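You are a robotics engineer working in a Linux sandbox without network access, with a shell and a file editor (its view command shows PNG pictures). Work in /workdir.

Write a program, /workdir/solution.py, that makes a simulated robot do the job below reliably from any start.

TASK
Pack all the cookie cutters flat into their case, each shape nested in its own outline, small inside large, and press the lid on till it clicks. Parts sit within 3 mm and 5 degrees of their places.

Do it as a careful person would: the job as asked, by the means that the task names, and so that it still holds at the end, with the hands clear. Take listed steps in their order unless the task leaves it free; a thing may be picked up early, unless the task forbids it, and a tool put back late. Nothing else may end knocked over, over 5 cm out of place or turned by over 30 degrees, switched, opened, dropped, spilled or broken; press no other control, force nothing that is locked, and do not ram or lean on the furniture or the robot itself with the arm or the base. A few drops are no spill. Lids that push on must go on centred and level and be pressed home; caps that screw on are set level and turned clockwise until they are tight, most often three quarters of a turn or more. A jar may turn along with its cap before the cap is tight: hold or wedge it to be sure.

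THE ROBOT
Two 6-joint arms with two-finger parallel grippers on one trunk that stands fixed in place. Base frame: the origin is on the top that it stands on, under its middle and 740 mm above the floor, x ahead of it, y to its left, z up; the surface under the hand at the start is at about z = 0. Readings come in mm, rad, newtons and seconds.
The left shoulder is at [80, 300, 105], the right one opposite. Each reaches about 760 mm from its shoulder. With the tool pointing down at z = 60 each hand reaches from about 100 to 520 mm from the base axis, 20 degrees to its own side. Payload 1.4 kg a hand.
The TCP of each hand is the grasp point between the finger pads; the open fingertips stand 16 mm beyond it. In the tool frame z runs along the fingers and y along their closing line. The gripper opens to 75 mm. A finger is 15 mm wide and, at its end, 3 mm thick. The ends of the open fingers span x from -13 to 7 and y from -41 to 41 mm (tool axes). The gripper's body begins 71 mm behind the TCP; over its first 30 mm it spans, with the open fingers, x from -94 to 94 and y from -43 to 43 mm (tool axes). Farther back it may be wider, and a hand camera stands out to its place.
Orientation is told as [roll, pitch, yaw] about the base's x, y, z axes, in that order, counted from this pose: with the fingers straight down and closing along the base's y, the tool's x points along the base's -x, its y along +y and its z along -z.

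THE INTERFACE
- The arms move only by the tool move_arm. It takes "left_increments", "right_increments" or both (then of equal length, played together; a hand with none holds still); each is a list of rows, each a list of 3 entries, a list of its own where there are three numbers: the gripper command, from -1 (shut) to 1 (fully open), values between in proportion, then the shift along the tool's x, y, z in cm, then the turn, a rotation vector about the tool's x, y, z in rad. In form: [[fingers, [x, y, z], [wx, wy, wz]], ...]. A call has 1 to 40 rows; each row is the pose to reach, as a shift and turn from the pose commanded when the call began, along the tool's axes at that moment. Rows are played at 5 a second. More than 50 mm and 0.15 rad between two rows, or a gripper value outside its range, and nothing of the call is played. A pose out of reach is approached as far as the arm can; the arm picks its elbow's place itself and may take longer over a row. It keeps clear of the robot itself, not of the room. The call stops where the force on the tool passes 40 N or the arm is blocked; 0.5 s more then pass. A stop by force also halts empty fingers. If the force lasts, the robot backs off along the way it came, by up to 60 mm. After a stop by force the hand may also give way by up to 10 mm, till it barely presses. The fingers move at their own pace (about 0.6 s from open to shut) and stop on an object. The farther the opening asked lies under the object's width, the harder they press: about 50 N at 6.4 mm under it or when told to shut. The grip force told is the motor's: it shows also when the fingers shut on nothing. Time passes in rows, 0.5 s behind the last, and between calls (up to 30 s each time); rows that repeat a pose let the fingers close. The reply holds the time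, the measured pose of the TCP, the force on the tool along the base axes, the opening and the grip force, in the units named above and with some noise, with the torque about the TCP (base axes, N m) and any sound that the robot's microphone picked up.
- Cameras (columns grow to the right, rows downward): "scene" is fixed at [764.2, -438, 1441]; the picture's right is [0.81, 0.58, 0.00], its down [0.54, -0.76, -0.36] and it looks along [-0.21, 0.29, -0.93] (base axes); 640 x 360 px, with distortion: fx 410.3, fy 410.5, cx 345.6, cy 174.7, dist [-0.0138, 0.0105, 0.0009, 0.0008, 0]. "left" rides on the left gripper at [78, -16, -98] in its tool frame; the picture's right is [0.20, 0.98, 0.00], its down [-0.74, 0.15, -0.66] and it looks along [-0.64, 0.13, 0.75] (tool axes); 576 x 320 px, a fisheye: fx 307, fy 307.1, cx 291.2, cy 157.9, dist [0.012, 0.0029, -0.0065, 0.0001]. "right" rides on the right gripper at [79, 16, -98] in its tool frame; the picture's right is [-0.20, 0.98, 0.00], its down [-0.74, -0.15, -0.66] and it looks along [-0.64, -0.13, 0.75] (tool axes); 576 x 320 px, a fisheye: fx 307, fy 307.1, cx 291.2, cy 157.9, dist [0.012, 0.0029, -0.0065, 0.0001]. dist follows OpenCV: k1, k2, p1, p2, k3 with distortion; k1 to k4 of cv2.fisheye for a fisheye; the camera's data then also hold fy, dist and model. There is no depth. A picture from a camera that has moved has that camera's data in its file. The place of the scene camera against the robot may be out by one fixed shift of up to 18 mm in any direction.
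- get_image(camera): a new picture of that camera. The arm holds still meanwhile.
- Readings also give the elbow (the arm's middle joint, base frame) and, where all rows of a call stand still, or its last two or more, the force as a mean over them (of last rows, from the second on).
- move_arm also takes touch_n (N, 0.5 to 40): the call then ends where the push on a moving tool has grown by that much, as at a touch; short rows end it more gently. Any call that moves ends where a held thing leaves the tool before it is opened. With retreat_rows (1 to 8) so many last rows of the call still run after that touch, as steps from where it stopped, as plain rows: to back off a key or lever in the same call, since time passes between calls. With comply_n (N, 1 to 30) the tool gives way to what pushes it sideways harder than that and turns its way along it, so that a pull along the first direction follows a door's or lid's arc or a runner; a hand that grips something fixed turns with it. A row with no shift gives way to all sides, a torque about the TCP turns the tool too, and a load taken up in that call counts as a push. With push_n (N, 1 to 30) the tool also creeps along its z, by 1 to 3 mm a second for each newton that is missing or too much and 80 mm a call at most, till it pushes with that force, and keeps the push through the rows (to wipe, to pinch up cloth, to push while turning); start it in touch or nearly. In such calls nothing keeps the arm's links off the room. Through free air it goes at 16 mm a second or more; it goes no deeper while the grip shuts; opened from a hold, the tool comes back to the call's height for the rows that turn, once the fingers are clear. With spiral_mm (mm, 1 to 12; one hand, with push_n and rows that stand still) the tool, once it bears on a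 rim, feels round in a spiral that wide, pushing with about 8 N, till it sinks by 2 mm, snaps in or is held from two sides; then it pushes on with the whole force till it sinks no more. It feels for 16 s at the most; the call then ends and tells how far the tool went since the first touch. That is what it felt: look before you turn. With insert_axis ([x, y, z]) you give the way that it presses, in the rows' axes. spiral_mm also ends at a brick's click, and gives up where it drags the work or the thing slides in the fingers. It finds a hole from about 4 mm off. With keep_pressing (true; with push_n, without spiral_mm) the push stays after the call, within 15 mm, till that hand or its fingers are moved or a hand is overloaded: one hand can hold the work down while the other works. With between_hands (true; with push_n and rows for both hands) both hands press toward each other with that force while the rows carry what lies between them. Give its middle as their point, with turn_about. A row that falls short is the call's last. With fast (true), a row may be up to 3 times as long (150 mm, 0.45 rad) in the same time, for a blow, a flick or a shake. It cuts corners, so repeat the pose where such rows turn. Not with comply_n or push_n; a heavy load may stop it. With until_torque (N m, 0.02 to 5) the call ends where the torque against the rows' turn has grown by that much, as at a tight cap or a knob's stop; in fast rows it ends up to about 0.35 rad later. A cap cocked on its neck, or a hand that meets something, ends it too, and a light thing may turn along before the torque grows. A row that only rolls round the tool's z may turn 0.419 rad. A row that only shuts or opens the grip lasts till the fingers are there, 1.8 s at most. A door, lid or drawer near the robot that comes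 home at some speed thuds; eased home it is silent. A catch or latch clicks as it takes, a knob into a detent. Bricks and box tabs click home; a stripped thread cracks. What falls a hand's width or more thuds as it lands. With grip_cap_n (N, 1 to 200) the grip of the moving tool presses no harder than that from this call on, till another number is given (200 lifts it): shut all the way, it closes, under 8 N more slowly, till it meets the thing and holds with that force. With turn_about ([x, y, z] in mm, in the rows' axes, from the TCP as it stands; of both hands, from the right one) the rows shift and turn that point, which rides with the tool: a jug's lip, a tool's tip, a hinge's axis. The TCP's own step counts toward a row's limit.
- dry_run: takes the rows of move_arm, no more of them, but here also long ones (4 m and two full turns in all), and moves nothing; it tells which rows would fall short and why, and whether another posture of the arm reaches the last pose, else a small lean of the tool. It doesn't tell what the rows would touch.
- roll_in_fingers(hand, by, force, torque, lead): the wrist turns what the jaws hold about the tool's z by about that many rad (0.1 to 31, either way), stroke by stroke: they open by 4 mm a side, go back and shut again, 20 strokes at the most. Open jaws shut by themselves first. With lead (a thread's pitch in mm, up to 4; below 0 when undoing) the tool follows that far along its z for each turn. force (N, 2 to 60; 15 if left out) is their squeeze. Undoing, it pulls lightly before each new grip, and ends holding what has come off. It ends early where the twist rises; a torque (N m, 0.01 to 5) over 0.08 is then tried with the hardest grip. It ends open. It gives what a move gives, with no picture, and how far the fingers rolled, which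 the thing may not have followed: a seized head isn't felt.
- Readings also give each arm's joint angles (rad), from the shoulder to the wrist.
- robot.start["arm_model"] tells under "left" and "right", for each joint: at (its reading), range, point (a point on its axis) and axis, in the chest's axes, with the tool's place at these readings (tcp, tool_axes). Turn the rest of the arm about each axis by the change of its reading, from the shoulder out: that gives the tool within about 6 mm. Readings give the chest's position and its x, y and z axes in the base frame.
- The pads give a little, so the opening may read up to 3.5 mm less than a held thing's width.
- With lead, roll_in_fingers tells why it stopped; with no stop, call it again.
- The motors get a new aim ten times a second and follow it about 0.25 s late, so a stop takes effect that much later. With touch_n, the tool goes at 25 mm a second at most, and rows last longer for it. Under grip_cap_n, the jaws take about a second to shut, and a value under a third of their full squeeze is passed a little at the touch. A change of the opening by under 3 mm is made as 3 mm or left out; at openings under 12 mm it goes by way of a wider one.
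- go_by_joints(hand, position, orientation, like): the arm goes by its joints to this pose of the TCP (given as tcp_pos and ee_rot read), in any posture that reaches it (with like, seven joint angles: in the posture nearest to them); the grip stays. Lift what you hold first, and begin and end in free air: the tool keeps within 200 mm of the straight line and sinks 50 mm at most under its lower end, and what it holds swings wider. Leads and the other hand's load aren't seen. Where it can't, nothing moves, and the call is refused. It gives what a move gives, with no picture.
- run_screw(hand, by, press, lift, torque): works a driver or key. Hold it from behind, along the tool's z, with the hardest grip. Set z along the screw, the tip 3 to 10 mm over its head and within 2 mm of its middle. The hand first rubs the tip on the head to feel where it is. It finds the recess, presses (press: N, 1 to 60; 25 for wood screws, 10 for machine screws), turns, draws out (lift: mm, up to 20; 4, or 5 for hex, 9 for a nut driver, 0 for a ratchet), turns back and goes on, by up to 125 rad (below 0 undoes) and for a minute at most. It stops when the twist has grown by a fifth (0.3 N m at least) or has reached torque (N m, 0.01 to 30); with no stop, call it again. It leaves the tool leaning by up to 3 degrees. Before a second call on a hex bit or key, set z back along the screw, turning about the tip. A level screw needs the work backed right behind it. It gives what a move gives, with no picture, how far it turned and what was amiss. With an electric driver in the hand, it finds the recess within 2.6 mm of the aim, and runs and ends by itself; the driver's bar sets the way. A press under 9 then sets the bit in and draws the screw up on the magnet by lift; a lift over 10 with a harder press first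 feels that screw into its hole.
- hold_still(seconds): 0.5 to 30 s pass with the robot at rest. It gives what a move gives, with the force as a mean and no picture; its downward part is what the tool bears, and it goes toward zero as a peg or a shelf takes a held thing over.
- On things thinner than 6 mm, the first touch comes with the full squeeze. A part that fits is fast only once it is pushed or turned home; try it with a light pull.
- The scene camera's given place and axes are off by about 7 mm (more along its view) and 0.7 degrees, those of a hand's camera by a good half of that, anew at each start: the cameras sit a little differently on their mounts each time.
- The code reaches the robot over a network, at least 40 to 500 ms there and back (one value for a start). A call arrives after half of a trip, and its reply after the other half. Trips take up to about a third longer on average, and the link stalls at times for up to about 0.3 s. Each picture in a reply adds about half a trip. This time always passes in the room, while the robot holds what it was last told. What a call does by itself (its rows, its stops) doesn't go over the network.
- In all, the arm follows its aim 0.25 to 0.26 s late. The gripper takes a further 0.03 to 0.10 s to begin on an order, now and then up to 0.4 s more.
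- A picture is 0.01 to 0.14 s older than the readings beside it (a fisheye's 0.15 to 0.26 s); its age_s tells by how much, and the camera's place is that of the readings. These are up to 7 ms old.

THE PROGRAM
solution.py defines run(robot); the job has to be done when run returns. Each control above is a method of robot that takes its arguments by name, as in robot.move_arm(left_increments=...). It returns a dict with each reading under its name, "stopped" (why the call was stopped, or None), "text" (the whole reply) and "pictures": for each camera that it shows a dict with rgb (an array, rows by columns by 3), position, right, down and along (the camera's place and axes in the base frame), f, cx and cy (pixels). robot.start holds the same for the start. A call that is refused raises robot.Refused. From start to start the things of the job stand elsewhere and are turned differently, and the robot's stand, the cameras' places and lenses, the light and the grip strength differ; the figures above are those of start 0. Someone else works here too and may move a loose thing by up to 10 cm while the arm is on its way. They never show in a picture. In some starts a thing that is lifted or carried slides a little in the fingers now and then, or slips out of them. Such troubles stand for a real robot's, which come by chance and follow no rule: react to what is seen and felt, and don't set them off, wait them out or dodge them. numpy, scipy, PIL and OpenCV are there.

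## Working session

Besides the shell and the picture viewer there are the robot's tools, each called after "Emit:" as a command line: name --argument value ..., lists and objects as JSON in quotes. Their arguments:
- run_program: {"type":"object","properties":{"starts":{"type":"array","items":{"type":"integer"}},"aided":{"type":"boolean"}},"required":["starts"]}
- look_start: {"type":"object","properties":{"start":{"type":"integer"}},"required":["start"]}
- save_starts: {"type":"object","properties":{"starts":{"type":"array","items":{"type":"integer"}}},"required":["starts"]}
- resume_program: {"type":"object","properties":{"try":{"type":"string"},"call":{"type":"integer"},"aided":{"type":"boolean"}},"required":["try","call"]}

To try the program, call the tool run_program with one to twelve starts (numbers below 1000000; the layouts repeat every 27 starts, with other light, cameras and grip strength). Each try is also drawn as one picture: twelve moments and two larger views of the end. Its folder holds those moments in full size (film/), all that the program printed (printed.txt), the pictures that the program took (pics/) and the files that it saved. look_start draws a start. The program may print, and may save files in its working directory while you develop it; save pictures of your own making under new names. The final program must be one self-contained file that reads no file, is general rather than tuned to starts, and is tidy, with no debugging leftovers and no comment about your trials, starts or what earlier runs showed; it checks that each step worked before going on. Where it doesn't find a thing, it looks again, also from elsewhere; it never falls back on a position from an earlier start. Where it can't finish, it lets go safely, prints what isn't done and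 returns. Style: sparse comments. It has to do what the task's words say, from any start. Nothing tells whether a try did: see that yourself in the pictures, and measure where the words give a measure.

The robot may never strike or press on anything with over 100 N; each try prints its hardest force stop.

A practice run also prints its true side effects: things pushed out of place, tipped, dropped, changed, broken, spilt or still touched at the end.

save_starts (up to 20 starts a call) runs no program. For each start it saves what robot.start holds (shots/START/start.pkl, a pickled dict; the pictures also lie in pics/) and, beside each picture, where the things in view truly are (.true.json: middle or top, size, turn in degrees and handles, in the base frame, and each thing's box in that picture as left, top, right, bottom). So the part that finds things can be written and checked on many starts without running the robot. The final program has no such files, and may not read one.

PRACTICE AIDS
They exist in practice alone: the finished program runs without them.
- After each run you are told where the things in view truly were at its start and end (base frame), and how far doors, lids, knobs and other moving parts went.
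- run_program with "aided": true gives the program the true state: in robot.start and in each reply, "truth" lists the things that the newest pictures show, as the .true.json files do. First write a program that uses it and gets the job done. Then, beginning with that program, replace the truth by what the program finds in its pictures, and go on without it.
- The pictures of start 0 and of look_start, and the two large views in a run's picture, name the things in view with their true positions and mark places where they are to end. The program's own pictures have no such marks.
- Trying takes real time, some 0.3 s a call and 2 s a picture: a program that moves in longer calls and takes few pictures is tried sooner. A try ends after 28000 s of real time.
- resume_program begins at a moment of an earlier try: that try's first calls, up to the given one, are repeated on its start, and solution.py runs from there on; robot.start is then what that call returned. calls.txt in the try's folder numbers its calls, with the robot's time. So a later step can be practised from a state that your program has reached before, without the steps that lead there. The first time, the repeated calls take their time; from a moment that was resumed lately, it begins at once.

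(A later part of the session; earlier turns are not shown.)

```bash
cd /workdir && cat src/62_plan.py
```

```text
# ---------------------------------------------------------------- what stands where

POLE = np.array([[15 - .28 * z, 0, z, 42 if z < 50 else 31] for z in range(0, 900, 20)])
PAD = pose((-2, 0, 12))
GRIP_HEIGHT = 14.


def hand_pose(x, y, z, yaw, tilt, roll=0.):
    """The tool with the middle of its pads at x, y, z, its fingers leaning toward the yaw."""
    return flat(x, y, yaw, z) @ pose(turn=(0, -tilt, 0)) @ flat(0, 0, roll) @ DOWN @ inv(PAD)


@functools.lru_cache(None)
def spans(shape, level):
    """Where the pads can go on a cutter's outside, closing along y, and the width there."""
    P = dense(outline_of(shape, level), 40)
    middle, first, count = {'star': (0, 0, 10), 'heart': (-2.55, PI / 4, 4),
                            'round': (0, 0, 24), 'square': (0, 0, 4)}[shape]
    found = []
    for yaw in first + np.arange(count) * 2 * PI / count:
        T = flat(0, middle, yaw)
        x, y = ((P - T[:2, 3]) @ T[:2, :2]).T
        y = y[np.abs(x) < 7.5]
        found.append((T @ flat(0, (y.max() + y.min()) / 2), y.max() - y.min()))
    return found


@functools.lru_cache(None)
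def bites(shape, level):
    """Where the pads can go on one wall, closing along x from its outside in, and its thickness under them."""
    P, found = outline_of(shape, level), []
    edges, inward = np.roll(P, -1, 0) - P, grown(P, -1) - P
    long = norm(edges) > 22
    for at, way in zip(np.r_[P, (P + edges / 2)[long]], np.r_[inward, edges[long, ::-1] * [-1, 1]]):
        T = flat(*at, np.arctan2(way[1], way[0]))
        x, y = ((np.r_[dense(P, 40), dense(grown(P, -WALL), 40)] - at) @ T[:2, :2]).T
        x = x[(np.abs(y) < 6.6) & (x < 15)]
        if np.ptp(x) < 6.5:
            found.append((T @ flat(x.min(), 0), np.ptp(x)))
    return found


@functools.lru_cache(None)
def hand_points(side, width):
    """Points on the hand in the tool's frame, each with the room that it wants."""
    rows = []
    for z in (16, 11, 6, 0, -7, -15, -26, -38, -50, -64):
        back, front, thick = (np.interp(-z, -FINGER[:, 0], FINGER[:, k]) for k in (1, 2, 3))
        rows += [(x, way * (width / 2 + y), z, 2.5 + max(-z, 0) / 16)
                 for x in np.linspace(back, front, 3 + (z < -20) * 2) for y in (0, thick + .8) for way in (-1, 1)]
    rows += [(x, y, z, 6) for x in np.linspace(-94, 15, 7) for y in np.linspace(-43, 43, 5) for z in (-71, -101)
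             if abs(y) > 40 or x in (-94, 15)]
    aside = 17.5 if side == 'right' else -17.5
    return np.array(rows + [(86, aside, -107, 23), (55, aside / 2, -115, 18), (-44, 0, -130, 45), (-44, 0, -166, 45)])


class Grip:
    """A way to take a thing: its pose in the tool's frame before and after the fingers shut.

    The tool comes down at an offset, back, from the first of these. For a far cutter,
    foot is the place on its wall that the lower fingertip then creeps up to.
    """

    def __init__(self, cost, before, width, opening, after=None, back=np.eye(4), foot=None):
        self.cost, self.width, self.opening, self.back, self.foot = cost, width, min(opening, 75.), back, foot
        self.open, self.shut = before, before if after is None else after


def best_first(grips):
    return sorted((grip for grip in grips if grip.cost < np.inf), key=lambda grip: grip.cost)[:30]


class Cutter:
    """A cutter; its shape is known once a hand's camera has seen it."""

    def __init__(self, level, place, shape=None):
        self.level, self.place, self.shape, self.faulty = level, place, shape, False

    @property
    def body(self):
        return cutter_body(self.shape, self.level)

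    @property
    def outline(self):
        return outline_of(self.shape, self.level)

    @property
    def radius(self):
        return norm(self.outline).max() if self.shape else 39 - 4.5 * self.level

    def __str__(self):
        return f'{SIZES[self.level]} {self.shape or COLOURS[self.level]} cutter'


class Lid:
    shape, radius = 'lid', LID_HALF * 2 ** .5
    outline = dense(square(LID_HALF), 8)

    def __init__(self, place):
        self.place, self.body = place, lid_body()

    def __str__(self):
        return 'lid'


class Table:
    """The things on the table. Packed cutters are told in the case's frame, from the innermost on."""

    def __init__(self, arms):
        self.case = self.lid = self.top = self.overhang = None
        self.loose, self.nests = [], {shape: [] for shape in POCKETS}
        self.shifts, self.trust, self.empty_spots = [], {'case': .35, 'lid': .35}, []
        self.in_reach = np.min([norm(GRID - arm.chain.base[:2]) for arm in arms], 0) < 850
        self.bare, self.open_air = np.zeros((2, *GRID.shape[:2]), bool)
        for arm in arms:
            self.open_air[cell(apply(arm.tool(), hand_points(arm.side, 75)[:, :3])[:, :2])] = True
            self.open_air[cell(arm.chain.base[:2] + square(45))] = True

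    def shift(self):
        """How far the scene camera stands off its told place, as the working arm sees it."""
        return np.median(self.shifts, axis=0) if self.shifts else np.zeros(2)

    def shift_by(self, step):
        self.shifts = [self.shift() + step]
        self.lid = None if self.lid is None else flat(*step) @ self.lid
        for cutter in self.loose + self.empty_spots:
            cutter.place, cutter.shape = flat(*step) @ cutter.place, None

    def refine_shift(self, miss):
        before = self.shift()
        self.shifts.append(before + miss)
        self.lid = None if self.lid is None else flat(*self.shift() - before) @ self.lid

    def covers(self, xy, margin=0.):
        covered = np.zeros(xy.shape[:-1], bool)
        for place, half in ((self.lid, LID_HALF), (self.case, CASE_HALF)):
            if place is not None:
                covered |= in_square(xy, place, half + margin)
        return covered

    def update(self, view, balls):
        """Takes in a scene picture; what the robot's balls hide in it stays as it was."""
        top = self.top = TopView(view, flat(*self.shift()) @ view.told, balls)
        outside = cv2.distanceTransform(np.uint8(~convex(top.top | self.open_air)), cv2.DIST_L2, 3) * CELL
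        self.overhang = outside * np.where(top.shown, 1, .6)
        for name, (place, share) in (('lid', top.lid), ('case', top.case)):
            known = getattr(self, name)
            if share > self.trust[name]:
                self.trust[name] = min(share, .68)
                if known is None:
                    setattr(self, name, place)
                elif norm((place - known)[:2, 3]) > 35:
                    log('scene moves', name, share, place[:2, 3], known[:2, 3])  #D
                    setattr(self, name, flat(*place[:2, 3], yaw_of(known) + wrap(yaw_of(place) - yaw_of(known), PI / 2)))
        if self.shifts:
            self.bare = np.where(top.hidden, self.bare, top.bare)
            self.list_cutters(top.cutters(self.covers(GRID, 12) | ~self.in_reach))

    def list_cutters(self, spots):
        empty, kept = morph(self.top.bare, cv2.MORPH_ERODE, 30) & ~self.top.hidden, []
        for cutter in self.loose:
            at = cutter.place[:2, 3]
            same = [spot for spot in spots if spot[0] == cutter.level and norm(spot[1] - at) < 36]
            if same and not cutter.shape:
                cutter.place = flat(*same[0][1])
            spots = [spot for spot in spots if all(spot is not other for other in same)]
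            if same or not empty[cell(at)]:
                kept.append(cutter)
        kept += [Cutter(level, flat(*xy)) for level, xy in spots
                 if not any(c.level == level and norm(c.place[:2, 3] - xy) < 25 for c in self.empty_spots)]
        self.loose = [cutter for cutter in kept if self.missing(cutter.level)]

    def add(self, thing, place):
        thing.place = place
        if thing.shape == 'lid':
            self.lid = place
        else:
            self.loose.append(thing)

    def remove(self, thing):
        if thing.shape == 'lid':
            self.lid = None
        else:
            self.loose = [cutter for cutter in self.loose if cutter is not thing]

    def missing(self, level):
        """The shapes of that size that are still to be packed."""
        return [shape for shape, nest in self.nests.items()
                if (level < 3 or shape == 'round') and all(cutter.level != level for cutter in nest)]

    def due(self, cutter):
        """Whether all the smaller ones of its shape are well packed."""
        return not (any(cutter.shape in self.missing(level) for level in range(cutter.level + 1, 4))
                    or any(inner.faulty for inner in self.nests[cutter.shape]))

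    def unpack(self, shape):
        """Counts the outermost cutter of a nest as loose again."""
        cutter = self.nests[shape].pop()
        cutter.faulty = False
        self.add(cutter, self.case @ cutter.place)
        return cutter

    def seat(self, shape, turns=0):
        return flat(*POCKETS[shape], turns * 2 * PI / SYMMETRY[shape], CASE_FLOOR)

    def under(self, cutter, place):
        """The cutter and what it surrounds at that place."""
        inside = [c for c in self.loose if c.level > cutter.level and norm((c.place - place)[:2, 3]) < 8]
        in_pocket = norm((place - self.case @ self.seat(cutter.shape))[:2, 3]) < 8
        return [cutter] + inside + [cutter.shape] * int(in_pocket)

    def room(self, X, skip=()):
        """How far points stay from the table and from the things on it."""
        z = X[:, 2]
        discs = [(*c.place[:2, 3], c.radius, c.place[2, 3] + HEIGHT) for c in self.loose if c not in skip]
        discs += [(*(self.case @ nest[-1].place)[:2, 3], nest[-1].radius, CASE_FLOOR + HEIGHT)
                  for shape, nest in self.nests.items() if nest and shape not in skip]
        room = z + 1000 * ('table' in skip)
        if 'case' not in skip:
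            out = np.abs(apply(inv(self.case), X)[:, :2]).max(1) - CASE_HALF
            room = np.min([room, np.maximum(np.abs(out + 1.5) - 1.5, z - CASE_RIM), np.maximum(out, z - CASE_RIDGE + 2)], 0)
        if self.lid is not None and 'lid' not in skip:
            out = np.abs(apply(inv(self.lid), X)[:, :2]).max(1) - LID_HALF
            room = np.minimum(room, np.maximum(out, z - self.lid[2, 3] - LID_TOP))
            if 'knob' not in skip:
                discs.append((*self.lid[:2, 3], KNOB_RADIUS, self.lid[2, 3] + KNOB_TOP))
        if discs:
            x, y, radius, top = np.array(discs).T
            room = np.minimum(room, np.maximum(np.hypot(X[:, :1] - x, X[:, 1:2] - y) - radius, X[:, 2:] - top).min(1))
        return room


class Planner:
    """Rates poses of the working arm and finds ways between them."""

    TRAVEL_HEIGHT = 52.

    def __init__(self, arm, idle, table):
        self.arm, self.idle, self.table = arm, idle, table
        self.shunned = []
        self.carry()

    def carry(self, grasp=np.eye(4), outline=np.zeros((0, 2))):
        self.load = np.c_[apply(grasp, np.c_[outline, outline[:, 0] * 0]), outline[:, 0] * 0 + 5]

    def polar(self, xy):
        d = xy - self.arm.chain.base[:2]
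        return np.arctan2(d[1], d[0]), norm(d)

    def points(self, T, width):
        P = np.vstack([hand_points(self.arm.side, round(width)), self.load])
        return apply(T, P[:, :3]), P[:, 3]

    def clear_of_robot(self, q, X, want):
        """How far the arm stays from the pole, the other arm and its own foot."""
        tall = np.vstack([POLE, self.idle.balls(self.idle.q)])
        P = np.vstack([np.c_[X, want][want > 4], self.arm.balls(q).reshape(7, 7, 4)[:, 2:4].reshape(-1, 4)])
        tall = tall[norm(tall[:, :3] - X[0]) < 480]
        room = (norm(P[:, None, :3] - tall[:, :3]) - P[:, 3:] - tall[:, 3]).min(initial=99)
        off = X - self.arm.chain.base * [1, 1, 0]
        column = np.maximum(norm(off[:, :2]) - 45, X[:, 2] - 150)
        plate = np.maximum((np.abs(off[:, :2]) - [36, 100]).max(1), X[:, 2] - 20)
        return min(room, (np.minimum(column, plate) - want).min())

    def clearance(self, q):
        return self.clear_of_robot(q, *self.points(self.arm.tool(q), 75))

    def rate(self, T, width, skip=(), least=.04):
        """The cost of a pose of the tool: infinite where it is out of reach or the hand would touch something."""
        margin = self.arm.margin(T)
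        if margin < least:
            return np.inf
        q, (X, want) = self.arm.angles(T), self.points(T, width)
        hand = slice(len(X) - len(self.load))
        room, clear = (self.table.room(X[hand], skip) - want[hand]).min(), self.clear_of_robot(q, X, want)
        if min(room, clear) < 0:
            return np.inf
        stretch = ramp(FOREARM_BEND - q[2], -.7, -.2)
        failures = sum(norm(T[:3, 3] - S[:3, 3]) < 25 and gap(T, S)[1] < .35 for S in self.shunned)
        return (2 * ramp(-margin, -.25, 0) ** 2 + 3 * stretch ** 2 + 2 / (1 + room) + 4 * ramp(-clear, -32, 0) ** 2
                + self.overhang(X) / 20 + 2 * failures)

    def rate_fine(self, T, width, skip):
        """The cost of a pose for fine work, which a stretched elbow spoils."""
        return self.rate(T, width, skip) + 3 * ramp(-self.arm.angles(T)[2], -1.4, -.9)

    def overhang(self, X):
        """How far points stand out beyond the table's edge, where there may be a wall."""
        return self.table.overhang[cell(X[:, :2])].max()

    def lifted(self, q, rise):
        """Straight up. A stretched elbow stays as it is, and the hand leans a little instead."""
        chain, goal = self.arm.chain, raised(self.arm.tool(q), rise)
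        if q[2] > FOREARM_BEND + .9:
            up = self.arm.angles(goal)
            if chain.margin(up) > .03:
                return up
        up = q.copy()
        for _ in range(2):
            miss = (inv(self.arm.tool(up)) @ goal)[:3, 3]
            up[[1, 3]] += np.linalg.lstsq(chain.jacobian(up)[:3, [1, 3]], miss, rcond=None)[0]
            up[3] = min(up[3], chain.high[3] - .02)
        return up

    def lowest(self, q):
        X, want = self.points(self.arm.tool(q), self.arm.width)
        return (X[:, 2] - np.maximum(want - 6, 0)).min()

    def climb(self, q):
        rise = self.TRAVEL_HEIGHT - self.lowest(q)
        return [q] + [self.lifted(q, h) for h in np.linspace(0, rise, int(rise / 12) + 2)[1:]] if rise > 2 else [q]

    def escapes(self, q):
        """Ways up to the travel height: straight, or else after a step away from the robot's own parts."""
        yield self.climb(q)[1:]
        for distance in (8, 16, 30):
            steps = [self.arm.angles(flat(*xy) @ self.arm.tool(q)) for xy in circle(distance, 8)]
            steps.sort(key=self.clearance, reverse=True)
            yield from (self.climb(step) for step in steps[:5] if self.arm.chain.margin(step) > 0)

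    def across(self, stops):
        """Joint angles that pass through the stops and stay level between them."""
        for a, b in zip(stops, stops[1:]):
            low = self.lowest(a), self.lowest(b)
            for s in np.linspace(0, 1, int(np.abs(b - a).max() / .1) + 2)[1:]:
                q = a + s * (b - a)
                yield self.lifted(q, low[0] + s * (low[1] - low[0]) - self.lowest(q)) if s < 1 else q

    def routes(self, start, goal):
        """Clear ways up, across and down; those that keep over the table come first."""
        up, down, spare = self.climb(start), self.climb(goal)[::-1], []
        allowed = 10 + max(self.overhang(self.points(self.arm.tool(q), 75)[0]) for q in (start, goal))
        least = min(0, self.clearance(up[-1]) - 3, self.clearance(down[0]) - 3)
        for between in itertools.chain([[]], self.detours(up[-1], down[0])):
            path, overhang = [], 0
            for q in self.across([up[-1]] + between + [down[0]]):
                X, want = self.points(self.arm.tool(q), 75)
                path.append(q)
                overhang = max(overhang, self.overhang(X))
                if self.arm.chain.margin(q) < 0 or self.clear_of_robot(q, X, want) < least:
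                    break
            else:
                if overhang < allowed:
                    yield up[1:] + path + down[1:]
                else:
                    spare.append((overhang, up[1:] + path + down[1:]))
        yield from (path for _, path in sorted(spare, key=lambda way: way[0]))

    def detours(self, a, b):
        """Stops for ways that keep nearer to the arm's foot or farther from it. A lid goes edge first, and tilted."""
        base, rolls, tilts = self.arm.chain.base[:2], (0, 1.5, -1.5), (0,)
        if len(self.load) == len(Lid.outline):
            x, y = (self.load[1] - self.load[0])[:2]
            rolls, tilts = wrap(np.arctan2(y, x), PI / 2) + np.array([0, 1, -1]) * PI / 2, (0, .3, .55)
        for tilt, z, radius, roll in itertools.product(tilts, (85, 130, 180, 250), (240, 160, 145, 130, 330), rolls):
            stops = [self.arm.angles(hand_pose(*base + radius * unit_at(q[0]), z, q[0], tilt, roll)) for q in (a, b)]
            if self.arm.chain.margin(stops[0]) > 0 and self.lowest(stops[0]) > self.TRAVEL_HEIGHT - 8:
                yield stops

    def viewpoints(self, target, rolls=(0, .8, -.8, 1.6, -1.6), heights=(70, 105, 150, 200)):
        """Poses from which the camera has a point in open view, the better ones first."""
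        swing, found = self.polar(target[:2])[0], []
        for roll, tilt, z, gaze in itertools.product(rolls, (0, .25, .5, .75, .95, -.3), heights, (.47, .62)):
            T = hand_pose(0, 0, z, swing, tilt, roll)
            eye, ray = apply(T, self.arm.seat[:3, 3]), T[:3, :3] @ [-np.sin(gaze), 0, np.cos(gaze)]
            distance = (target[2] - eye[2]) / ray[2]
            T[:2, 3] += (target - eye - distance * ray)[:2]
            if 0 < distance < 350:
                found.append(((distance / 150) ** 2 + 2 * max(np.arccos(-ray[2]) - .5, 0) + .4 * abs(roll) + .7 * abs(tilt), T))
        found = [(cost + self.rate(T, 75), T) for cost, T in found]
        return [T for cost, T in sorted(found, key=lambda f: f[0]) if cost < np.inf]

    def picks(self, cutter, place):
        """Grips across a cutter, the best first. Those that do not suit its pocket cost over 50."""
        tilts = np.array([-.6, -.45, -.3, -.15, 0, .15, .3, .42, .54, .64, .72, .79])
        if tilt_of(place) > 1:
            tilts = -np.array([.8, 1, 1.2, 1.4, 1.6])

        def costs(rate, at):
            skip = self.table.under(cutter, at)
            return np.array([[rate(at @ T @ hand_pose(0, 0, GRIP_HEIGHT, 0, tilt), min(width + 14, 75), skip)
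                              for tilt in tilts] for T, width in spans(cutter.shape, cutter.level)])

        pick = costs(self.rate, place) + 2 * np.abs(tilts)
        put = costs(self.rate_fine, self.table.case @ self.table.seat(cutter.shape))
        put += np.where(np.abs(tilts + .02) < .45, 3 * np.abs(tilts + .1), np.inf)
        kinds = len(put) // SYMMETRY[cutter.shape]
        cost = pick + np.minimum([put[k % kinds::kinds].min(0) for k in range(len(put))], 50)
        found = []
        for k, j in np.argwhere(np.isfinite(cost)):
            T, width = spans(cutter.shape, cutter.level)[k]
            found.append(Grip(cost[k, j], inv(T @ hand_pose(0, 0, GRIP_HEIGHT, 0, tilts[j])), width, width + 16))
        return best_first(found)

    def pinches(self, cutter):
        """Grips on one wall: from above, or for a far cutter with one finger over the other, which tips it up."""
        place, found = raised(cutter.place, max(-cutter.place[2, 3], 0)), []
        swing, skip = self.polar(place[:2, 3])[0], self.table.under(cutter, place)
        for (wall, thick), side in itertools.product(bites(cutter.shape, cutter.level), (-1, 1)):
            T = wall @ hand_pose(thick / 2, 0, GRIP_HEIGHT + 2, side * PI / 2, 0)
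            cost = self.rate(place @ T, 14, skip) + thick / 2 - (place @ T)[2, 3] / 10
            found.append(Grip(cost, inv(T), thick, 14))
            if abs(wrap(yaw_of(place @ wall) - swing)) > .9:
                continue
            for tilt, roll in itertools.product(np.arange(.78, 1.26, .04), (0, .25)):
                sin, cos, height = np.sin(tilt), np.cos(tilt), 2.5 + 6 * roll
                depth = (HEIGHT - height) * cos - thick * sin
                opening = (HEIGHT - height) * sin + (thick + 8) * cos + 2.5
                T = pose(turn=(0, -tilt, 0)) @ DOWN @ flat(0, 0, side * (PI / 2 - roll))
                tips = apply(T, [(-1, way * opening / 2, 16) for way in (-1, 1)])
                foot, T = wall @ pose(height * UP), pose(-tips[tips[:, 2].argmin()]) @ T
                q = self.arm.angles(place @ foot @ T)
                cost = self.rate(raised(place @ foot @ T, 5), opening, skip) + 80 / np.clip(depth, 1, 10)
                cost += 2 * tilt + 6 * roll + abs(q[5] - self.arm.q[5]) / 2 + 200 * max(.62 - q[2], 0)
                shut = wall @ pose((thick / 2, 0, HEIGHT + 16 - depth)) @ DOWN @ flat(0, 0, side * PI / 2)
                back = inv(T) @ pose((-8, 0, 6), (0, .04, 0)) @ T
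                found.append(Grip(cost, inv(foot @ T), thick, opening, inv(shut), back, foot))
        return best_first(found)

    def knob_grips(self, place):
        swing, found = self.polar(place[:2, 3])[0] - yaw_of(place), []
        for roll, tilt in itertools.product(np.arange(-5, 6) * .3, (0, .15, .3, .42, .52, .62, .72, .8)):
            T = hand_pose(0, 0, KNOB_FOOT + 3, swing + roll, tilt) @ pose((0, 0, 8 - 4 * tilt))
            cost = self.rate(place @ T, 60, ['knob'], .07) + 4 * tilt + .3 * abs(roll)
            found.append(Grip(cost, inv(T), 2 * KNOB_RADIUS, 60))
        return best_first(found)

    def knob_pinches(self, place):
        """Grips on the rim of a far knob, with one finger over it and the other under it, up against the stem."""
        (swing, reach), found = self.polar(place[:2, 3]), []
        # A far lid gets the benefit of the doubt until it is seen from close by.
        hoped = pose(np.r_[-7 * ramp(reach, 700, 760) * unit_at(swing), max(-place[2, 3], 0)]) @ place
        for tilt, side, turn, short in itertools.product((1.28, 1.32), (-1, 1), (0, .12, .24), (3, 7, 11)):
            T = (flat(0, 0, swing - yaw_of(place) - side * turn) @ pose((-short, 0, KNOB_FOOT + 4), (0, -tilt, 0))
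                 @ DOWN @ flat(0, 0, side * PI / 2, -16))
            cost = self.rate(hoped @ T, 26, ['lid'], .025) + tilt + turn + short / 2
            found.append(Grip(cost, inv(T), 15, 26, back=pose(-32 * UP)))
        return best_first(found)

    def lane(self, place, grip, home):
        """Poses of the tool that slide the pinched lid toward home, or None."""
        base, (swing, reach), found = self.arm.chain.base[:2], self.polar(place[:2, 3]), []
        outline = np.c_[Lid.outline, np.zeros(len(Lid.outline))]
        least = min(self.table.room(apply(place, outline), ['lid', 'table']).min() - 2, 14)
        allowed = self.overhang(apply(place, outline)) + 5
        for turn, radius in itertools.product(np.arange(-15, 16) * .06, np.arange(reach - 30, 450, -25)):
            places = [flat(*base + (reach + s * s * (radius - reach)) * unit_at(swing + s * turn), yaw_of(place) + s * turn)
                      for s in np.linspace(0, 1, 15)[1:]]
            swept, left = np.vstack([apply(T, outline) for T in places]), norm(places[-1][:2, 3] - home)
            room = self.table.room(swept, ['lid', 'table']).min()
            if room > least and self.overhang(swept) < allowed and left < norm(place[:2, 3] - home) - 20:
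                found.append((60 / max(room, 5) + abs(turn) + max(left, 490) / 25 + 3 * (left > 630), places))
        for _, places in sorted(found, key=lambda f: f[0]):
            poses = [T @ inv(grip.shut) for T in places]
            if all(self.rate(T, grip.width, ['lid'], 0) < np.inf for T in poses):
                return poses
        return None
```

```bash
cd /workdir && cat src/80_lid.py src/90_run.py src/40_kin.py src/60_table.py
```

```text
class Closer(Packer):
    """Fetches the lid and presses it on."""

    def __init__(self, robot):
        super().__init__(robot)
        self.clicked = False

    def see_lid(self, lid, view=None, wide=False):
        view, back = view or self.look(), inv(self.arm.camera())
        start, others = back @ lid.place, [(case_body(), back @ self.table.case)] if lid.place[2, 3] < 8 else []
        fit = view.fit(lid.body, start, (15, 15, 4, .03, .03, .1), ROUGH, others)
        for height, lean in ((0, .08), (17, .2), (CASE_RIM, .2)):
            if fit.good(.7, 50) and not (wide and height == 0):
                break
            starts = [view.slide(lid.body, back @ levelled(lid.place, height) @ flat(0, 0, turn), 60)
                      for turn in np.arange(-5, 6) * .14]
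            fit = max([view.fit(lid.body, T, (25, 25, 15, lean, lean, .1), ROUGH, others * (height == 0)) for T in starts] + [fit],
                      key=lambda f: f.count)
        log('lid', fit.share, fit.count, twist(inv(start) @ fit.place) * [1, 1, 1, 1e3, 1e3, 1e3])  #D
        if not fit.good(.55, 50):
            self.table.trust['lid'] = .35
            raise Trouble('the lid is not where it was')
        place = self.arm.camera() @ fit.place
        if tilt_of(place) < .08 and (place[2, 3] < 10 or gap(place, self.table.case)[0] > 200):
            self.arm.learn('thing', fit, wide)
            place = self.arm.camera() @ fit.place
            place = levelled(place, np.clip(place[2, 3], -3, 3))
        self.table.add(lid, place)

    def find_lid(self):
        table = self.table
        for attempt in range(4):
            if table.lid is not None:
                lid = Lid(table.lid)
                try:
                    self.see_lid(lid, self.go_and_look(apply(lid.place, LID_TOP * UP), attempt, heights=(110, 150, 200)), True)
                    return lid
                except Trouble as trouble:
                    print(f'Looking again: {trouble}.')
            self.stand_back(attempt)
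        raise Trouble('the lid was not found')

    def draw_in(self, lid):
        """Pinches the rim of a far lid's knob and slides the lid nearer. False if this arm cannot."""
        arm, plan, home = self.arm, self.plan, self.main.chain.base[:2]
        grip = self.reach(lid, lambda: (g for g in plan.knob_pinches(lid.place)[:8] if plan.lane(lid.place, g, home)),
                          self.see_lid)
        if grip is None:
            return False
        lane = plan.lane(lid.place, grip, home)
        if lane:
            self.shut(lid, grip, 12.)
            arm.follow([arm.angles(T) for T in lane], step=16, free=False)
            self.table.lid = levelled(arm.tool() @ grip.shut)
            log('dragged', self.table.lid[:2, 3], arm.width, arm.tool()[2, 3] - lane[-1][2, 3])  #D
        self.back_off(grip)
        self.climb()
        return True

    def fetch_lid(self):
        """Ends with the lid held by an upright hand."""
        for _ in range(8):
            if self.held is not None:
                if self.attempts < 3 and tilt_of(self.grasp @ DOWN) < .36:
                    return
                self.set_aside(lambda place: any(tilt_of(g.open @ DOWN) < .2 for g in self.plan.knob_grips(place)[:1]))
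            if self.arm is not self.main:
                self.change_arms()
            lid = self.find_lid()
            if self.pick(lid, lambda: self.plan.knob_grips(lid.place), self.see_lid) or self.draw_in(lid):
                continue
            if self.nearer_to_idle(lid):
                self.change_arms()
                lid = self.find_lid()
                if self.draw_in(lid):
                    continue
            raise Trouble('the lid is out of reach')
        raise Trouble('the lid could not be brought near')

    def sight_case(self, seat):
        """The held lid hides the case, so this looks at it from either side."""
        arm, plan = self.arm, self.plan
        arm.loosen()
        over, seen = raised(seat, 16) @ inv(self.grasp), 0
        for side in (1, -1):
            shifts = [np.r_[distance * unit_at(side * angle), 0] for distance in (190, 160, 220) for angle in (1.4, 1.1, 1.7, .7)]
            poses = [pose(levelled(over @ DOWN)[:3, :3] @ (shift * [-1, 1, 1])) @ over for shift in shifts]
            if self.go_to_first([T for T in poses if plan.rate(T, arm.width) < 4]):
                view = self.look()
                self.see_held(view)
                seen += self.see_case(view, wide=True) is not None
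        if not seen:
            raise Trouble('the case is not where it was')

    def seat_lid(self, attempt):
        """Hooks a lowered corner of the lid over the case, draws it against the walls and levels the lid."""
        arm, plan, table = self.arm, self.plan, self.table
        turns = [flat(0, 0, k * PI / 2, CASE_RIM) for k in range(4)]
        seats = [table.case @ T @ inv(self.grasp) for T in turns]
        turn = turns[np.argmin([min(plan.rate(T, arm.width), 99 - arm.margin(T)) for T in seats])]
        self.sight_case(table.case @ turn)
        seat = table.case @ turn
        ways = [np.r_[unit_at(PI / 4 + corner * PI / 2), 0] for corner in attempt + np.arange(4)]
        way = max(ways, key=lambda way: min(plan.clearance(arm.angles(seat @ pose(12 * way) @ inv(self.grasp))), 15))

        def lid_at(out, height, lean):
            return seat @ pose(out * way + height * UP, lean * np.cross(UP, way))

        if not self.go_to_first([lid_at(9, 20, .06) @ inv(self.grasp)]):
            raise Trouble('there is no clear way to the case')
        self.see_held(self.look())
        self.move([arm.angles(lid_at(9, 6, .06) @ inv(self.grasp))], step=8)
        tolerance = np.array([1.2, 1.2, 1, .012, .012, .006])
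        for goal in (lid_at(9, 1.5, .06), lid_at(2, 1.5, .06)):
            arm.trim(self.grasp, goal, tolerance)
            log('seat', arm.miss(self.grasp, goal) * [1, 1, 1, 1e3, 1e3, 1e3])  #D
        for goal in (lid_at(-4, 1, .06), lid_at(-4, -3, .03), lid_at(-2, -8, 0)):
            self.move([arm.angles(goal @ inv(self.grasp))], step=4, free=False)
            log('seat', arm.miss(self.grasp, seat) * [1, 1, 1, 1e3, 1e3, 1e3])  #D
        return seat

    def press_lid(self, seat):
        """Settles the lid with a wiggle, then presses harder and harder till it clicks."""
        arm = self.arm

        def press(q, force, step):
            order = arm.pressed(q, force)
            arm.play(arm.spaced([arm.aim, order], step, False) + [order])
            log('press', force, arm.miss(self.grasp, seat) * [1, 1, 1, 1e3, 1e3, 1e3], arm.reply[arm.side + '_force'], arm.heard)  #D
            self.clicked = 'snap' in arm.heard or 'click' in arm.heard

        arm.heard, rest = '', arm.angles(raised(seat, -8) @ inv(self.grasp))
        for turn in (0, .03, -.03, 0):
            press(rest + [0, 0, 0, 0, 0, turn], 5, 6)
        seated, rest = arm.miss(self.grasp, seat)[2] < -6.5, arm.q
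        for force in (14, 20, 26, 32, 38, 46, 56):
            if seated and not self.clicked and arm.width > 20:
                press(rest, force, 9)
        arm.play(arm.spaced([arm.aim, arm.q], 14, False))
        if not self.clicked:
            raise Trouble('the lid did not click' if seated else 'the lid did not settle on the case')

    def close(self):
        if not self.clicked:
            self.fetch_lid()
            self.attempts += 1
            self.press_lid(self.seat_lid(len(self.plan.shunned)))
        if self.held is not None:
            self.let_go(50)
        self.climb()
        lid = Lid(raised(self.table.case, CASE_RIM - 11))
        self.see_lid(lid, self.go_and_look(apply(lid.place, LID_TOP * UP), len(self.plan.shunned), heights=(150, 200)))
        log('END', twist(inv(self.table.case) @ lid.place))  #D
        if gap(lid.place, self.table.case)[0] > 45 or tilt_of(lid.place) > .06:
            raise Trouble('the lid does not lie level on the case')


def run(robot):
    job = Closer(robot)
    try:
        job.persist(job.prepare, 3)
        job.pack()
        job.persist(job.close, 12)
        print('The cutters are packed and the lid has clicked shut.')
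    except Trouble as trouble:
        job.let_go_safely()
        left = [f'{SIZES[level]} {shape}' for level in range(4) for shape in job.table.missing(level)]
        print(f'Not done, as {trouble}. Not packed: {", ".join(left) or "none"}.',
              'The lid has clicked.' if job.clicked else 'The lid is not on.')
# ---------------------------------------------------------------- the arms

SHOULDER, UPPER_ARM, FOREARM, FOREARM_BEND, WRIST = 20., 264., 252.2, .2402, 73.9
TCP = np.array([44.1, 0., 166.3])
DOWN = pose(turn=(0, PI, 0))
BY_BASE, BY_SHOULDER, BY_WRIST = np.eye(6)[[0, 1, 3]]


class Chain:
    """Kinematics of an arm, with the joints of both arms counted like those of the right one."""

    def __init__(self, start, side):
        model = start['arm_model'][side]
        self.base = np.array(start['chest position']) + np.r_[model['point'][0][:2], model['point'][1][2]]
        limits = np.array(model['range'])[[0, 1, 3, 4, 5, 6]] - np.array([0, 0, 0, 0, PI / 2, 0])[:, None]
        if side == 'left':
            limits[0] = -limits[0, ::-1]
        self.low, self.high = limits.T
        self.low[2] = FOREARM_BEND + .1

    def joints(self, q):
        """Places of the elbow, the wrist's first joint and its middle."""
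        a = np.array([q[1], q[1] + q[2] - FOREARM_BEND, q[1] + q[2] + q[3]])
        links = np.array([UPPER_ARM, FOREARM, WRIST])
        r = SHOULDER + np.cumsum(links * np.sin(a))
        return self.base + np.c_[r * np.cos(q[0]), r * np.sin(q[0]), np.cumsum(links * np.cos(a))]

    def loads(self, q):
        """Measures of the weight that hangs on the shoulder, the elbow and the wrist."""
        elbow, wrist, hand = norm((self.joints(q) - self.base)[:, :2]) * np.r_[np.sign(q[1] + .08), 1, 1]
        hand += 55 * np.sin(q[1] + q[2] + q[3])
        return np.array([hand + .8 * wrist + 1.2 * elbow, hand + .8 * wrist - 1.8 * elbow, hand - wrist]) / 1000

    def forward(self, q):
        T = (pose(self.joints(q)[2], (0, 0, q[0])) @ pose(turn=(0, q[1] + q[2] + q[3], 0))
             @ pose(turn=(q[4], 0, 0)) @ pose(turn=(0, 0, q[5])))
        T[:3, 3] += T[:3, :3] @ TCP
        return T

    def inverse(self, T):
        """Joint angles for a pose; the elbow stays just short of straight where it is too far."""
        w = apply(T, -TCP) - self.base
        swing = np.arctan2(w[1], w[0])
        M = flat(0, 0, -swing)[:3, :3] @ T[:3, :3]
        pitch = np.arctan2(M[0, 2], M[2, 2]) % (2 * PI)
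        r, z = np.hypot(*w[:2]) - SHOULDER - WRIST * np.sin(pitch), w[2] - WRIST * np.cos(pitch)
        bend = np.arccos(np.clip((r * r + z * z - UPPER_ARM ** 2 - FOREARM ** 2) / (2 * UPPER_ARM * FOREARM), -1, .989))
        lift = np.arctan2(r, z) - np.arctan2(FOREARM * np.sin(bend), UPPER_ARM + FOREARM * np.cos(bend))
        return np.array([swing, lift, bend + FOREARM_BEND, pitch - lift - bend - FOREARM_BEND,
                         -np.arcsin(np.clip(M[1, 2], -1, 1)), np.arctan2(M[1, 0], M[1, 1])])

    def jacobian(self, q):
        """Shift and turn of the tool, in its own axes, for each joint."""
        back = inv(self.forward(q))
        return np.array([twist(back @ self.forward(q + 1e-5 * e)) for e in np.eye(6)]).T / 1e-5

    def margin(self, q):
        """How far the joints stay from their ends and the elbow from straight."""
        return min((q - self.low).min(), (self.high - q).min(), (q[2] - FOREARM_BEND - .12) / 2)


def read_pose(reply, side):
    T = pose(reply[side + '_tcp_pos'])
    T[:3, :3] = Rotation.from_euler('xyz', reply[side + '_ee_rot']).as_matrix() @ DOWN[:3, :3]
    return T


# ---------------------------------------------------------------- the scene picture

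CELL = 3.
GRID = np.stack(np.meshgrid(np.arange(-420, 1020, CELL), np.arange(-900, 900, CELL), indexing='ij'), -1)


def disc(size):
    return cv2.getStructuringElement(cv2.MORPH_ELLIPSE, (int(size / CELL) | 1,) * 2)


def morph(mask, operation, size):
    return cv2.morphologyEx(mask.astype(np.uint8), operation, disc(size)) > 0


def ring_mean(image, inner, outer):
    span = np.arange(-(outer // CELL), outer // CELL + 1) * CELL
    radius = np.hypot(span, span[:, None])
    kernel = ((radius >= inner) & (radius <= outer)).astype(np.float32)
    return cv2.filter2D(image.astype(np.float32), -1, kernel / kernel.sum())


def blobs(mask):
    count, labels = cv2.connectedComponents(mask.astype(np.uint8))
    return [labels == k for k in range(1, count)]


def convex(mask):
    hull = cv2.convexHull(cv2.findNonZero(np.uint8(mask)))
    return cv2.fillConvexPoly(np.zeros(mask.shape, np.uint8), hull, 1) > 0


def in_square(xy, place, half):
    return np.abs((xy - place[:2, 3]) @ place[:2, :2]).max(-1) < half


def cell(xy):
    return tuple(np.moveaxis(np.clip((xy - GRID[0, 0]) / CELL + .5, 0, np.array(GRID.shape[:2]) - 1).astype(int), -1, 0))


class TopView:
    """The scene picture seen from straight above, sorted by colour against the table's own."""

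    def __init__(self, view, camera, balls):
        X = apply(inv(camera), np.dstack([GRID, GRID[..., 0] * 0 + HEIGHT / 2]))
        uv = view.pixel(X)
        shown = view.inside(uv) & (X[..., 2] > 0)
        logs = np.log(cv2.remap(view.rgb, uv.astype(np.float32), None, cv2.INTER_LINEAR) + 10)
        tones = np.dstack([logs[..., 0] - logs[..., 1], logs[..., 1], logs[..., 2] - logs[..., 1]])
        front = shown & (np.abs(GRID - [330, 0]) < [270, 420]).all(-1)
        front &= tones @ [2, 0, 1] < np.percentile(tones[front] @ [2, 0, 1], 55)
        tones -= np.median(tones[front], axis=0)
        plain = shown & (np.abs(tones[..., 0]) < .11) & (np.abs(tones[..., 2]) < .15)
        main = morph(morph(plain & (tones[..., 0] < .085), cv2.MORPH_OPEN, 30), cv2.MORPH_CLOSE, 110)
        self.top = convex(max(blobs(main), key=np.sum))
        weight = (plain & self.top).astype(np.float32)[..., None] + 1e-4
        tones -= cv2.blur(tones * weight, (51, 51)) / cv2.blur(weight, (51, 51))[..., None]
        red, light, blue = np.moveaxis(tones * shown[..., None], -1, 0)
        self.bare = shown & self.top & (np.abs(red) < .08) & (np.abs(blue) < .1) & (np.abs(light + .1) < .3)
        self.light, self.shown = light, shown
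        self.inks = {'red': ramp(red, .15, .35) * ramp(blue, -.12, 0) * ramp(red - blue, .05, .15),
                     'yellow': ramp(-blue, .08, .25) * ramp(red, .03, .12),
                     'blue': ramp(blue, .12, .3) * ramp(-red, -.15, -.05)}
        self.hidden = np.zeros(main.shape, np.uint8)
        eye = camera[:3, 3]
        for x, y, z, radius in balls:
            scale = eye[2] / (eye[2] - z)
            at = (eye[:2] + ([x, y] - eye[:2]) * scale - GRID[0, 0]) / CELL
            cv2.circle(self.hidden, (int(at[1]), int(at[0])), int((radius * scale + 10) / CELL), 1, -1)
        self.hidden = (self.hidden > 0) | ~shown
        self.lid = self.find_square(ramp(red, .3, .5), LID_HALF)
        self.case = self.find_square(ramp(light + 2 * red, .12, .3) * ramp(-red, -.55, -.4), CASE_HALF)

    def find_square(self, ink, half):
        """The pose of the square of that size that the ink fills best, and how well it does."""
        ink = np.where(self.hidden, .3, ink * self.top).astype(np.float32)
        span = np.arange(-54, 55) * CELL
        local, best = np.stack(np.meshgrid(span, span, indexing='ij'), -1), (None, 0.)
        for yaw in np.arange(0, PI / 2, PI / 48):
            size = np.abs(local @ flat(0, 0, yaw)[:2, :2]).max(-1) - half
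            inside, outside = size < 0, (size >= 0) & (size < 18)
            score = cv2.filter2D(ink, -1, np.float32(inside / inside.sum() - .6 * outside / outside.sum()))
            if score.max() > best[1]:
                best = flat(*GRID.reshape(-1, 2)[score.argmax()], yaw), score.max()
        return best

    def cutters(self, covered):
        """Level and place of each ring outside the covered area. A white one shows as a pale rim about a shaded inside."""
        for (place, share), half in ((self.lid, LID_HALF), (self.case, CASE_HALF)):
            if share > .5:
                covered = covered | in_square(GRID, place, half + 12)
        around, rim, found = ring_mean(self.bare, 40, 52), ring_mean(self.light, 14, 21), []
        free = morph(self.top, cv2.MORPH_ERODE, 50) & ~covered & ~self.hidden & (around > .3)
        for level, colour in enumerate(COLOURS):
            if colour == 'white':
                score = cv2.GaussianBlur(rim - ring_mean(self.light, 0, 8), (0, 0), 1)
                ok = (score > .45) & (rim > -.15) & (around > .6)
            else:
                ink = self.inks[colour] * ~covered
                score = ring_mean(ink, 0, 36 - 4 * level) - ring_mean(ink, 42 - 4 * level, 54 - 4 * level)
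                score = cv2.GaussianBlur(score, (0, 0), 2)
                ok = score > .13
            ok &= free & (score == cv2.dilate(score, disc(80)))
            found += [(level, xy) for xy in GRID[ok] if all(norm(xy - other) > 40 for _, other in found)]
        return found
```

```bash
cd /workdir && cat dev/t100.py; cat dev/harness.py dev/m1.py; cat dev/ed.py
```

```text
from t96 import *
D={'star':-.18,'heart':-.14,'round':-.25,'square':.05}
S=[s for s in load() if s['kind']=='held' and s['z']>23]
b=m.case_body(); P0=b.points.copy(); P1=pickle.load(open('case_points.pkl','rb')); R={}
for s in S:
    v=view_of(s); f,e=refit(s,body(s['shape'],s['level'],D[s['shape']])); row=[e]
    o=others(s)[:-1]+[(m.cutter_body(s['shape'],s['level']),s['sight'])]
    b.points=P1
    for reaches in ((6,4,3,2,2),(6,4,4,3,3)):
        c=v.fit(b,s['case'],(15,15,15,.08,.08,.1),reaches,o); row.append((m.inv(c.place)@f.place)[2,3]-8-truth_z(s))
    b.points=P0
    R.setdefault((s['shape'],s['level']),[]).append(row)
for k in sorted(R): print(k,len(R[k]),np.nanmean(R[k],0),np.nanstd(R[k],0))
A=np.vstack(list(R.values())); print(np.sqrt(np.nanmean(A**2,0)))

import pickle, time, traceback
LOG=[]; LIMIT=900
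class Spy:
    def __init__(s,robot): s.r=robot; s.start=robot.start; s.Refused=robot.Refused
    def __getattr__(s,name):
        def f(**kw):
            t=time.time()
            if len(LOG)>LIMIT: raise RuntimeError('call limit')
            try: r=getattr(s.r,name)(**kw)
            except s.Refused as e: LOG.append(dict(call=name,kw=kw,refused=str(e))); raise
            k=dict(r)
            if 'pictures' in k: k['pictures']={c:dict(p,rgb=cv2.imencode('.png',np.asarray(p['rgb']))[1]) for c,p in k['pictures'].items()}
            LOG.append(dict(call=name,kw=kw,r=k,dt=time.time()-t))
            if name=='get_image': log('#%d'%len(LOG),kw['camera'])
            return r
        return f
real_run=run
def run(robot):
    t=time.time()
    try: dev_main(Spy(robot))
    except Exception: log(traceback.format_exc()); print(traceback.format_exc()[-200:])
    finally:
        print('calls',len(LOG),'real',round(time.time()-t))
        if True:
            pickle.dump((robot.start,LOG),open('log.pkl','wb')); open('log.txt','w').write('\n'.join(LINES))
LIMIT=1600
def dev_main(robot): real_run(robot)
def sub(f,a,b,n=1):
    f='/workdir/src/'+f; s=open(f).read(); assert s.count(a)>=1,(f,a); open(f,'w').write(s.replace(a,b) if n==0 else s.replace(a,b,n))
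def between(f,a,b,new):
    """replaces from the start of a up to the start of b"""
    f='/workdir/src/'+f; s=open(f).read(); i=s.index(a); j=s.index(b,i) if b else len(s); open(f,'w').write(s[:i]+new+s[j:])
```

```bash
cd /workdir && cat src/30_view.py
```

```text
# ---------------------------------------------------------------- pictures

BLUR, PALM_ROW = 1.15, 270


class View:
    """A picture with its camera. Poses of things are told in the camera's frame."""

    def __init__(self, picture):
        self.rgb = np.asarray(picture['rgb'], np.float32)
        self.size = np.array(self.rgb.shape[1::-1])
        self.focal = np.array([picture['f'], picture.get('fy', picture['f'])])
        self.centre = np.array([picture['cx'], picture['cy']])
        self.dist = np.r_[picture.get('dist', []), np.zeros(5)]
        self.fisheye = picture.get('model') == 'fisheye'
        u, _, vt = np.linalg.svd(np.array([picture[k] for k in ('right', 'down', 'along')]).T)
        self.told = pose(picture['position'])
        self.told[:3, :3] = u @ vt
        self.blocked = np.zeros(self.rgb.shape[:2], np.float32)
        self.mount, self.slot = np.eye(4), 0.

    def pixel(self, X):
        k = self.dist
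        if self.fisheye:
            r = norm(X[..., :2]) + 1e-9
            a = np.arctan2(r, X[..., 2])
            s = np.minimum(a * a, 2.)
            a = a * (1 + s * (k[0] + s * (k[1] + s * (k[2] + s * k[3]))))
            return X[..., :2] * (a / r)[..., None] * self.focal + self.centre
        x, y = X[..., 0] / X[..., 2], X[..., 1] / X[..., 2]
        s = x * x + y * y
        g = 1 + s * (k[0] + s * (k[1] + s * k[4]))
        return np.stack([x * g + 2 * k[2] * x * y + k[3] * (s + 2 * x * x),
                         y * g + 2 * k[3] * x * y + k[2] * (s + 2 * y * y)], -1) * self.focal + self.centre

    def ray(self, uv):
        m = (np.asarray(uv, float) - self.centre) / self.focal
        for _ in range(6):
            r = norm(m)[..., None] + 1e-9
            X = np.concatenate([m * np.sin(r) / r, np.cos(r)] if self.fisheye else [m, r * 0 + 1], -1)
            m = m + (uv - self.pixel(X)) / self.focal
        return unit(X)

    def on_plane(self, camera, uv, z):
        d = self.ray(uv) @ camera[:3, :3].T
        return camera[:3, 3] + d * (z - camera[2, 3]) / np.minimum(d[..., 2:], -1e-3)

    def inside(self, uv, margin=0):
        return ((uv > margin) & (uv < self.size - 1 - margin)).all(-1)

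    def paint(self, solids, corner=(0, 0), size=None, zoom=1):
        """Mask of convex solids, each given by its corners."""
        mask = np.zeros(np.array(self.size if size is None else size)[::-1] * zoom, np.uint8)
        for uv in ((self.pixel(np.asarray(solids)) - corner + .5) * zoom - .5) * 16:
            cv2.fillConvexPoly(mask, cv2.convexHull(uv.round().astype(np.int32)), 1, cv2.LINE_8, 4)
        return mask

    def samples(self, body, T, others=()):
        """The body's edge samples in open view: numbers, pixels and outward normals."""
        i, out = body.visible(inv(T)[:3, 3])
        X = apply(T, body.points[i])
        uv = self.pixel(X)
        n = unit(self.pixel(X + .1 * body.tangent[i] @ T[:3, :3].T) - uv)[:, ::-1] * [1, -1]
        out = out @ T[:3, :3].T
        n *= np.sign(dot(self.pixel(X + .1 * out) - uv, n))[:, None]
        ok = self.inside(uv, 4)
        between_fingers = (np.abs(apply(self.mount, X)[:, 1]) < self.slot) & (uv[:, 1] < PALM_ROW)
        ok[ok] = between_fingers[ok] | (self.blocked[tuple(uv[ok, ::-1].round().astype(int).T)] == 0)
        for other, place in others:
            back = inv(place)
            for side in (-1.3, 1.3):
                ok[ok] = ~other.hides(back[:3, 3], apply(back, (X + side * out)[ok]), .99)
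        return i[ok], uv[ok], n[ok]

    def edges(self, body, T, reach, others=(), glossy=False):
        """Seeks each sample's edge along its normal, up to reach pixels away."""
        i, uv, n = self.samples(body, T, others)
        if len(i) < 8:
            return i[:0], uv[:0], n[:0], len(i)
        band = body.width[i] > 0
        side = apply(T, body.points[i] + body.face[i] * body.width[i, None] / 2)
        half = np.where(band, np.maximum(np.abs(dot(self.pixel(side) - uv, n)), .9), 0)
        shifts = np.arange(-reach - .5, reach + .51, .5)
        steps = np.arange(-reach - 7, reach + 7.01, .5)
        line = uv[:, None] + steps[:, None] * n[:, None]
        across = (n[:, ::-1] * [1, -1])[:, None]
        profile = sum(cv2.remap(self.rgb, (line + k * across).astype(np.float32), None, cv2.INTER_CUBIC,
                                borderMode=cv2.BORDER_REPLICATE) for k in (-1, 0, 1)) / 3
        slope = np.gradient(profile, .5, axis=1)
        x = (steps - shifts[:, None]).astype(np.float32)
        outer, inner = (np.exp(-.5 * ((x - h[:, None, None].astype(np.float32)) / BLUR) ** 2) @ slope / 2
                        for h in (half, -half))
        overlap = np.exp(-(np.maximum(half, .9) / BLUR) ** 2)[:, None]
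        power = dot(outer, outer)
        both = (power + dot(inner, inner) - 2 * overlap * dot(outer, inner)) / (1 - overlap ** 2)
        power = np.where(band[:, None], both, power)
        gate = ramp(-dot(outer, body.hue[i][:, None]) / np.sqrt(power + 1), 0, .33)
        if band.any():
            middle = profile[band, 13:-13]
            bright = likeness(middle, body.colour) * middle.max(-1)
            gate[band] = (bright / np.maximum(bright.max(1, keepdims=True), 50)) ** 3
            if glossy:
                pale, k = profile[band].min(-1), np.arange(13, len(steps) - 13)
                aside = np.minimum(2 * half[band] + 4, 13).astype(int)[:, None]
                glare = pale[:, k] - np.maximum(*(np.take_along_axis(pale, k + way * aside, 1) for way in (-1, 1)))
                gate[band] = np.maximum(gate[band], .8 * ramp(glare, 15, 45) * ramp(pale[:, k], 90, 140))
        peak = (power[:, 1:-1] >= power[:, :-2]) & (power[:, 1:-1] > power[:, 2:])
        score = peak * (np.sqrt(power) * gate * np.exp(-.5 * (shifts / reach) ** 2))[:, 1:-1]
        j, k = score.argmax(1) + 1, np.arange(len(i))
        a, b, c = power[k, j - 1], power[k, j], power[k, j + 1]
        shift = shifts[j] + np.clip(.25 * (a - c) / (a - 2 * b + c - 1e-6), -.5, .5)
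        ok = score.max(1) > 6
        return i[ok], (uv + shift[:, None] * n)[ok], n[ok], len(i)

    def fit(self, body, T, spread, reaches=(6, 4, 3, 2, 2), others=()):
        """Fits the body's pose to its edges, starting from T, which is good to spread in its own axes."""
        fit = self.fit_edges(body, T, spread, reaches, others, False)
        if fit.share < .85 and body.width.any():
            glossy = self.fit_edges(body, T, spread, reaches, others, True)
            return glossy if glossy.share > fit.share + .04 else fit
        return fit

    def fit_edges(self, body, T, spread, reaches, others, glossy):
        start, prior = T, np.diag(1 / np.array(spread, float) ** 2)
        for reach in reaches:
            i, uv, n, count = self.edges(body, T, reach, others, glossy)
            if len(i) < 8:
                return Fit(start, 0., 0, prior)
            P = body.points[i]
            for _ in range(3):
                miss = dot(self.pixel(apply(T, P)) - uv, n)
                G = (dot(self.pixel(apply(T, P + .01 * np.eye(3)[:, None])) - uv, n) - miss).T / .01
                J = np.c_[G, np.cross(P, G)]
                weight = 1 / ((reach / 5) ** 2 + miss ** 2) / 2
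                H = (J.T * weight) @ J + prior
                d = -np.linalg.solve(H, J.T @ (weight * miss) + prior @ twist(inv(start) @ T))
                T = T @ pose(d[:3], d[3:])
        good = int((np.abs(miss) < .7).sum())
        return Fit(T, good / count, good, H)

    def slide(self, body, T, reach, others=()):
        """T swung about the camera to where the body's outline meets most edges."""
        i, uv, n = self.samples(body, T, others)
        keep = (body.width[i] == 0) | (dot(inv(T)[:3, 3] - body.points[i], body.face[i]) < 0)
        i, uv, n = i[keep], uv[keep], n[keep]
        span = np.arange(-reach, reach + 1, 2.)
        grid = np.stack(np.meshgrid(span, span), -1).reshape(-1, 2)
        score = np.zeros(len(grid))
        for hue in np.unique(body.hue[i], axis=0):
            k = (body.hue[i] == hue).all(1)
            plane = cv2.GaussianBlur(self.rgb @ -hue.astype(np.float32), (0, 0), 2)
            slope = np.dstack(np.gradient(plane)[::-1]) * (1 - self.blocked[..., None])
            seen = cv2.remap(slope, (uv[k][:, None] + grid).astype(np.float32), None, cv2.INTER_LINEAR)
            score += np.clip(dot(seen, n[k][:, None]), -8, 8).sum(0)
        middle = uv.mean(0) if len(uv) else self.centre
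        return pose(turn=np.cross(self.ray(middle), self.ray(middle + grid[score.argmax()]))) @ T

    def guess_cutters(self, camera, level, shapes, near, radius, foot, covers):
        """Shapes and poses whose silhouettes match the level's colour around a point, the best first."""
        scale, half = 1.5, 48
        span = np.arange(-radius // scale - half, radius // scale + half + 1) * scale
        grid = near + np.stack(np.meshgrid(span, span), -1)
        X = apply(inv(camera), np.dstack([grid, grid[..., 0] * 0 + foot + HEIGHT]))
        uv = self.pixel(X).astype(np.float32)
        shown = self.inside(uv) & (cv2.remap(self.blocked, uv, None, cv2.INTER_NEAREST) == 0) & ~covers(grid)
        ink = (likeness(cv2.remap(self.rgb, uv, None, cv2.INTER_LINEAR), COLOURS[level]) * shown).astype(np.float32)
        balance = np.float32(1.5 * ink - .5 * shown)
        aside = norm(grid - near)[half:-half, half:-half] / radius
        shrink, middle = HEIGHT / (camera[2, 3] - foot), near
        for _ in range(2):
            guesses = []
            for shape in shapes:
                for yaw in np.arange(0, 2 * PI / SYMMETRY[shape] - .01, PI / 12):
                    top = grown(outline_of(shape, level), -1) @ flat(0, 0, yaw)[:2, :2].T
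                    rings = [top + s * shrink * (camera[:2, 3] - middle - top) for s in np.linspace(0, 1, 14)]
                    rings = [np.int32((ring / scale + half) * 16) for ring in rings]
                    mask = cv2.polylines(np.zeros((2 * half + 1,) * 2, np.uint8), rings, True, 1, 2, shift=4)
                    halo = np.float32(cv2.dilate(mask, np.ones((11, 11), np.uint8)) - mask)
                    score = (cv2.matchTemplate(balance, np.float32(mask), cv2.TM_CCORR)
                             - cv2.matchTemplate(ink, halo, cv2.TM_CCORR)) / mask.sum() - .15 * aside
                    at = grid[half:-half, half:-half].reshape(-1, 2)[score.argmax()]
                    guesses.append((score.max(), shape, flat(*at, yaw, foot)))
            guesses.sort(key=lambda guess: -guess[0])
            middle = guesses[0][2][:2, 3]
        return [guess[1:] for guess in guesses if guess[0] > max(.1, guesses[0][0] - .25)]


class Fit:
    def __init__(self, place, share, count, information):
        self.place, self.share, self.count, self.information = place, share, count, information

    def good(self, share=.55, count=30):
        return self.share >= share and self.count >= count


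def best_fit(fits, count=30):
    return max(fits, key=lambda fit: fit.share * (fit.count > count))
```

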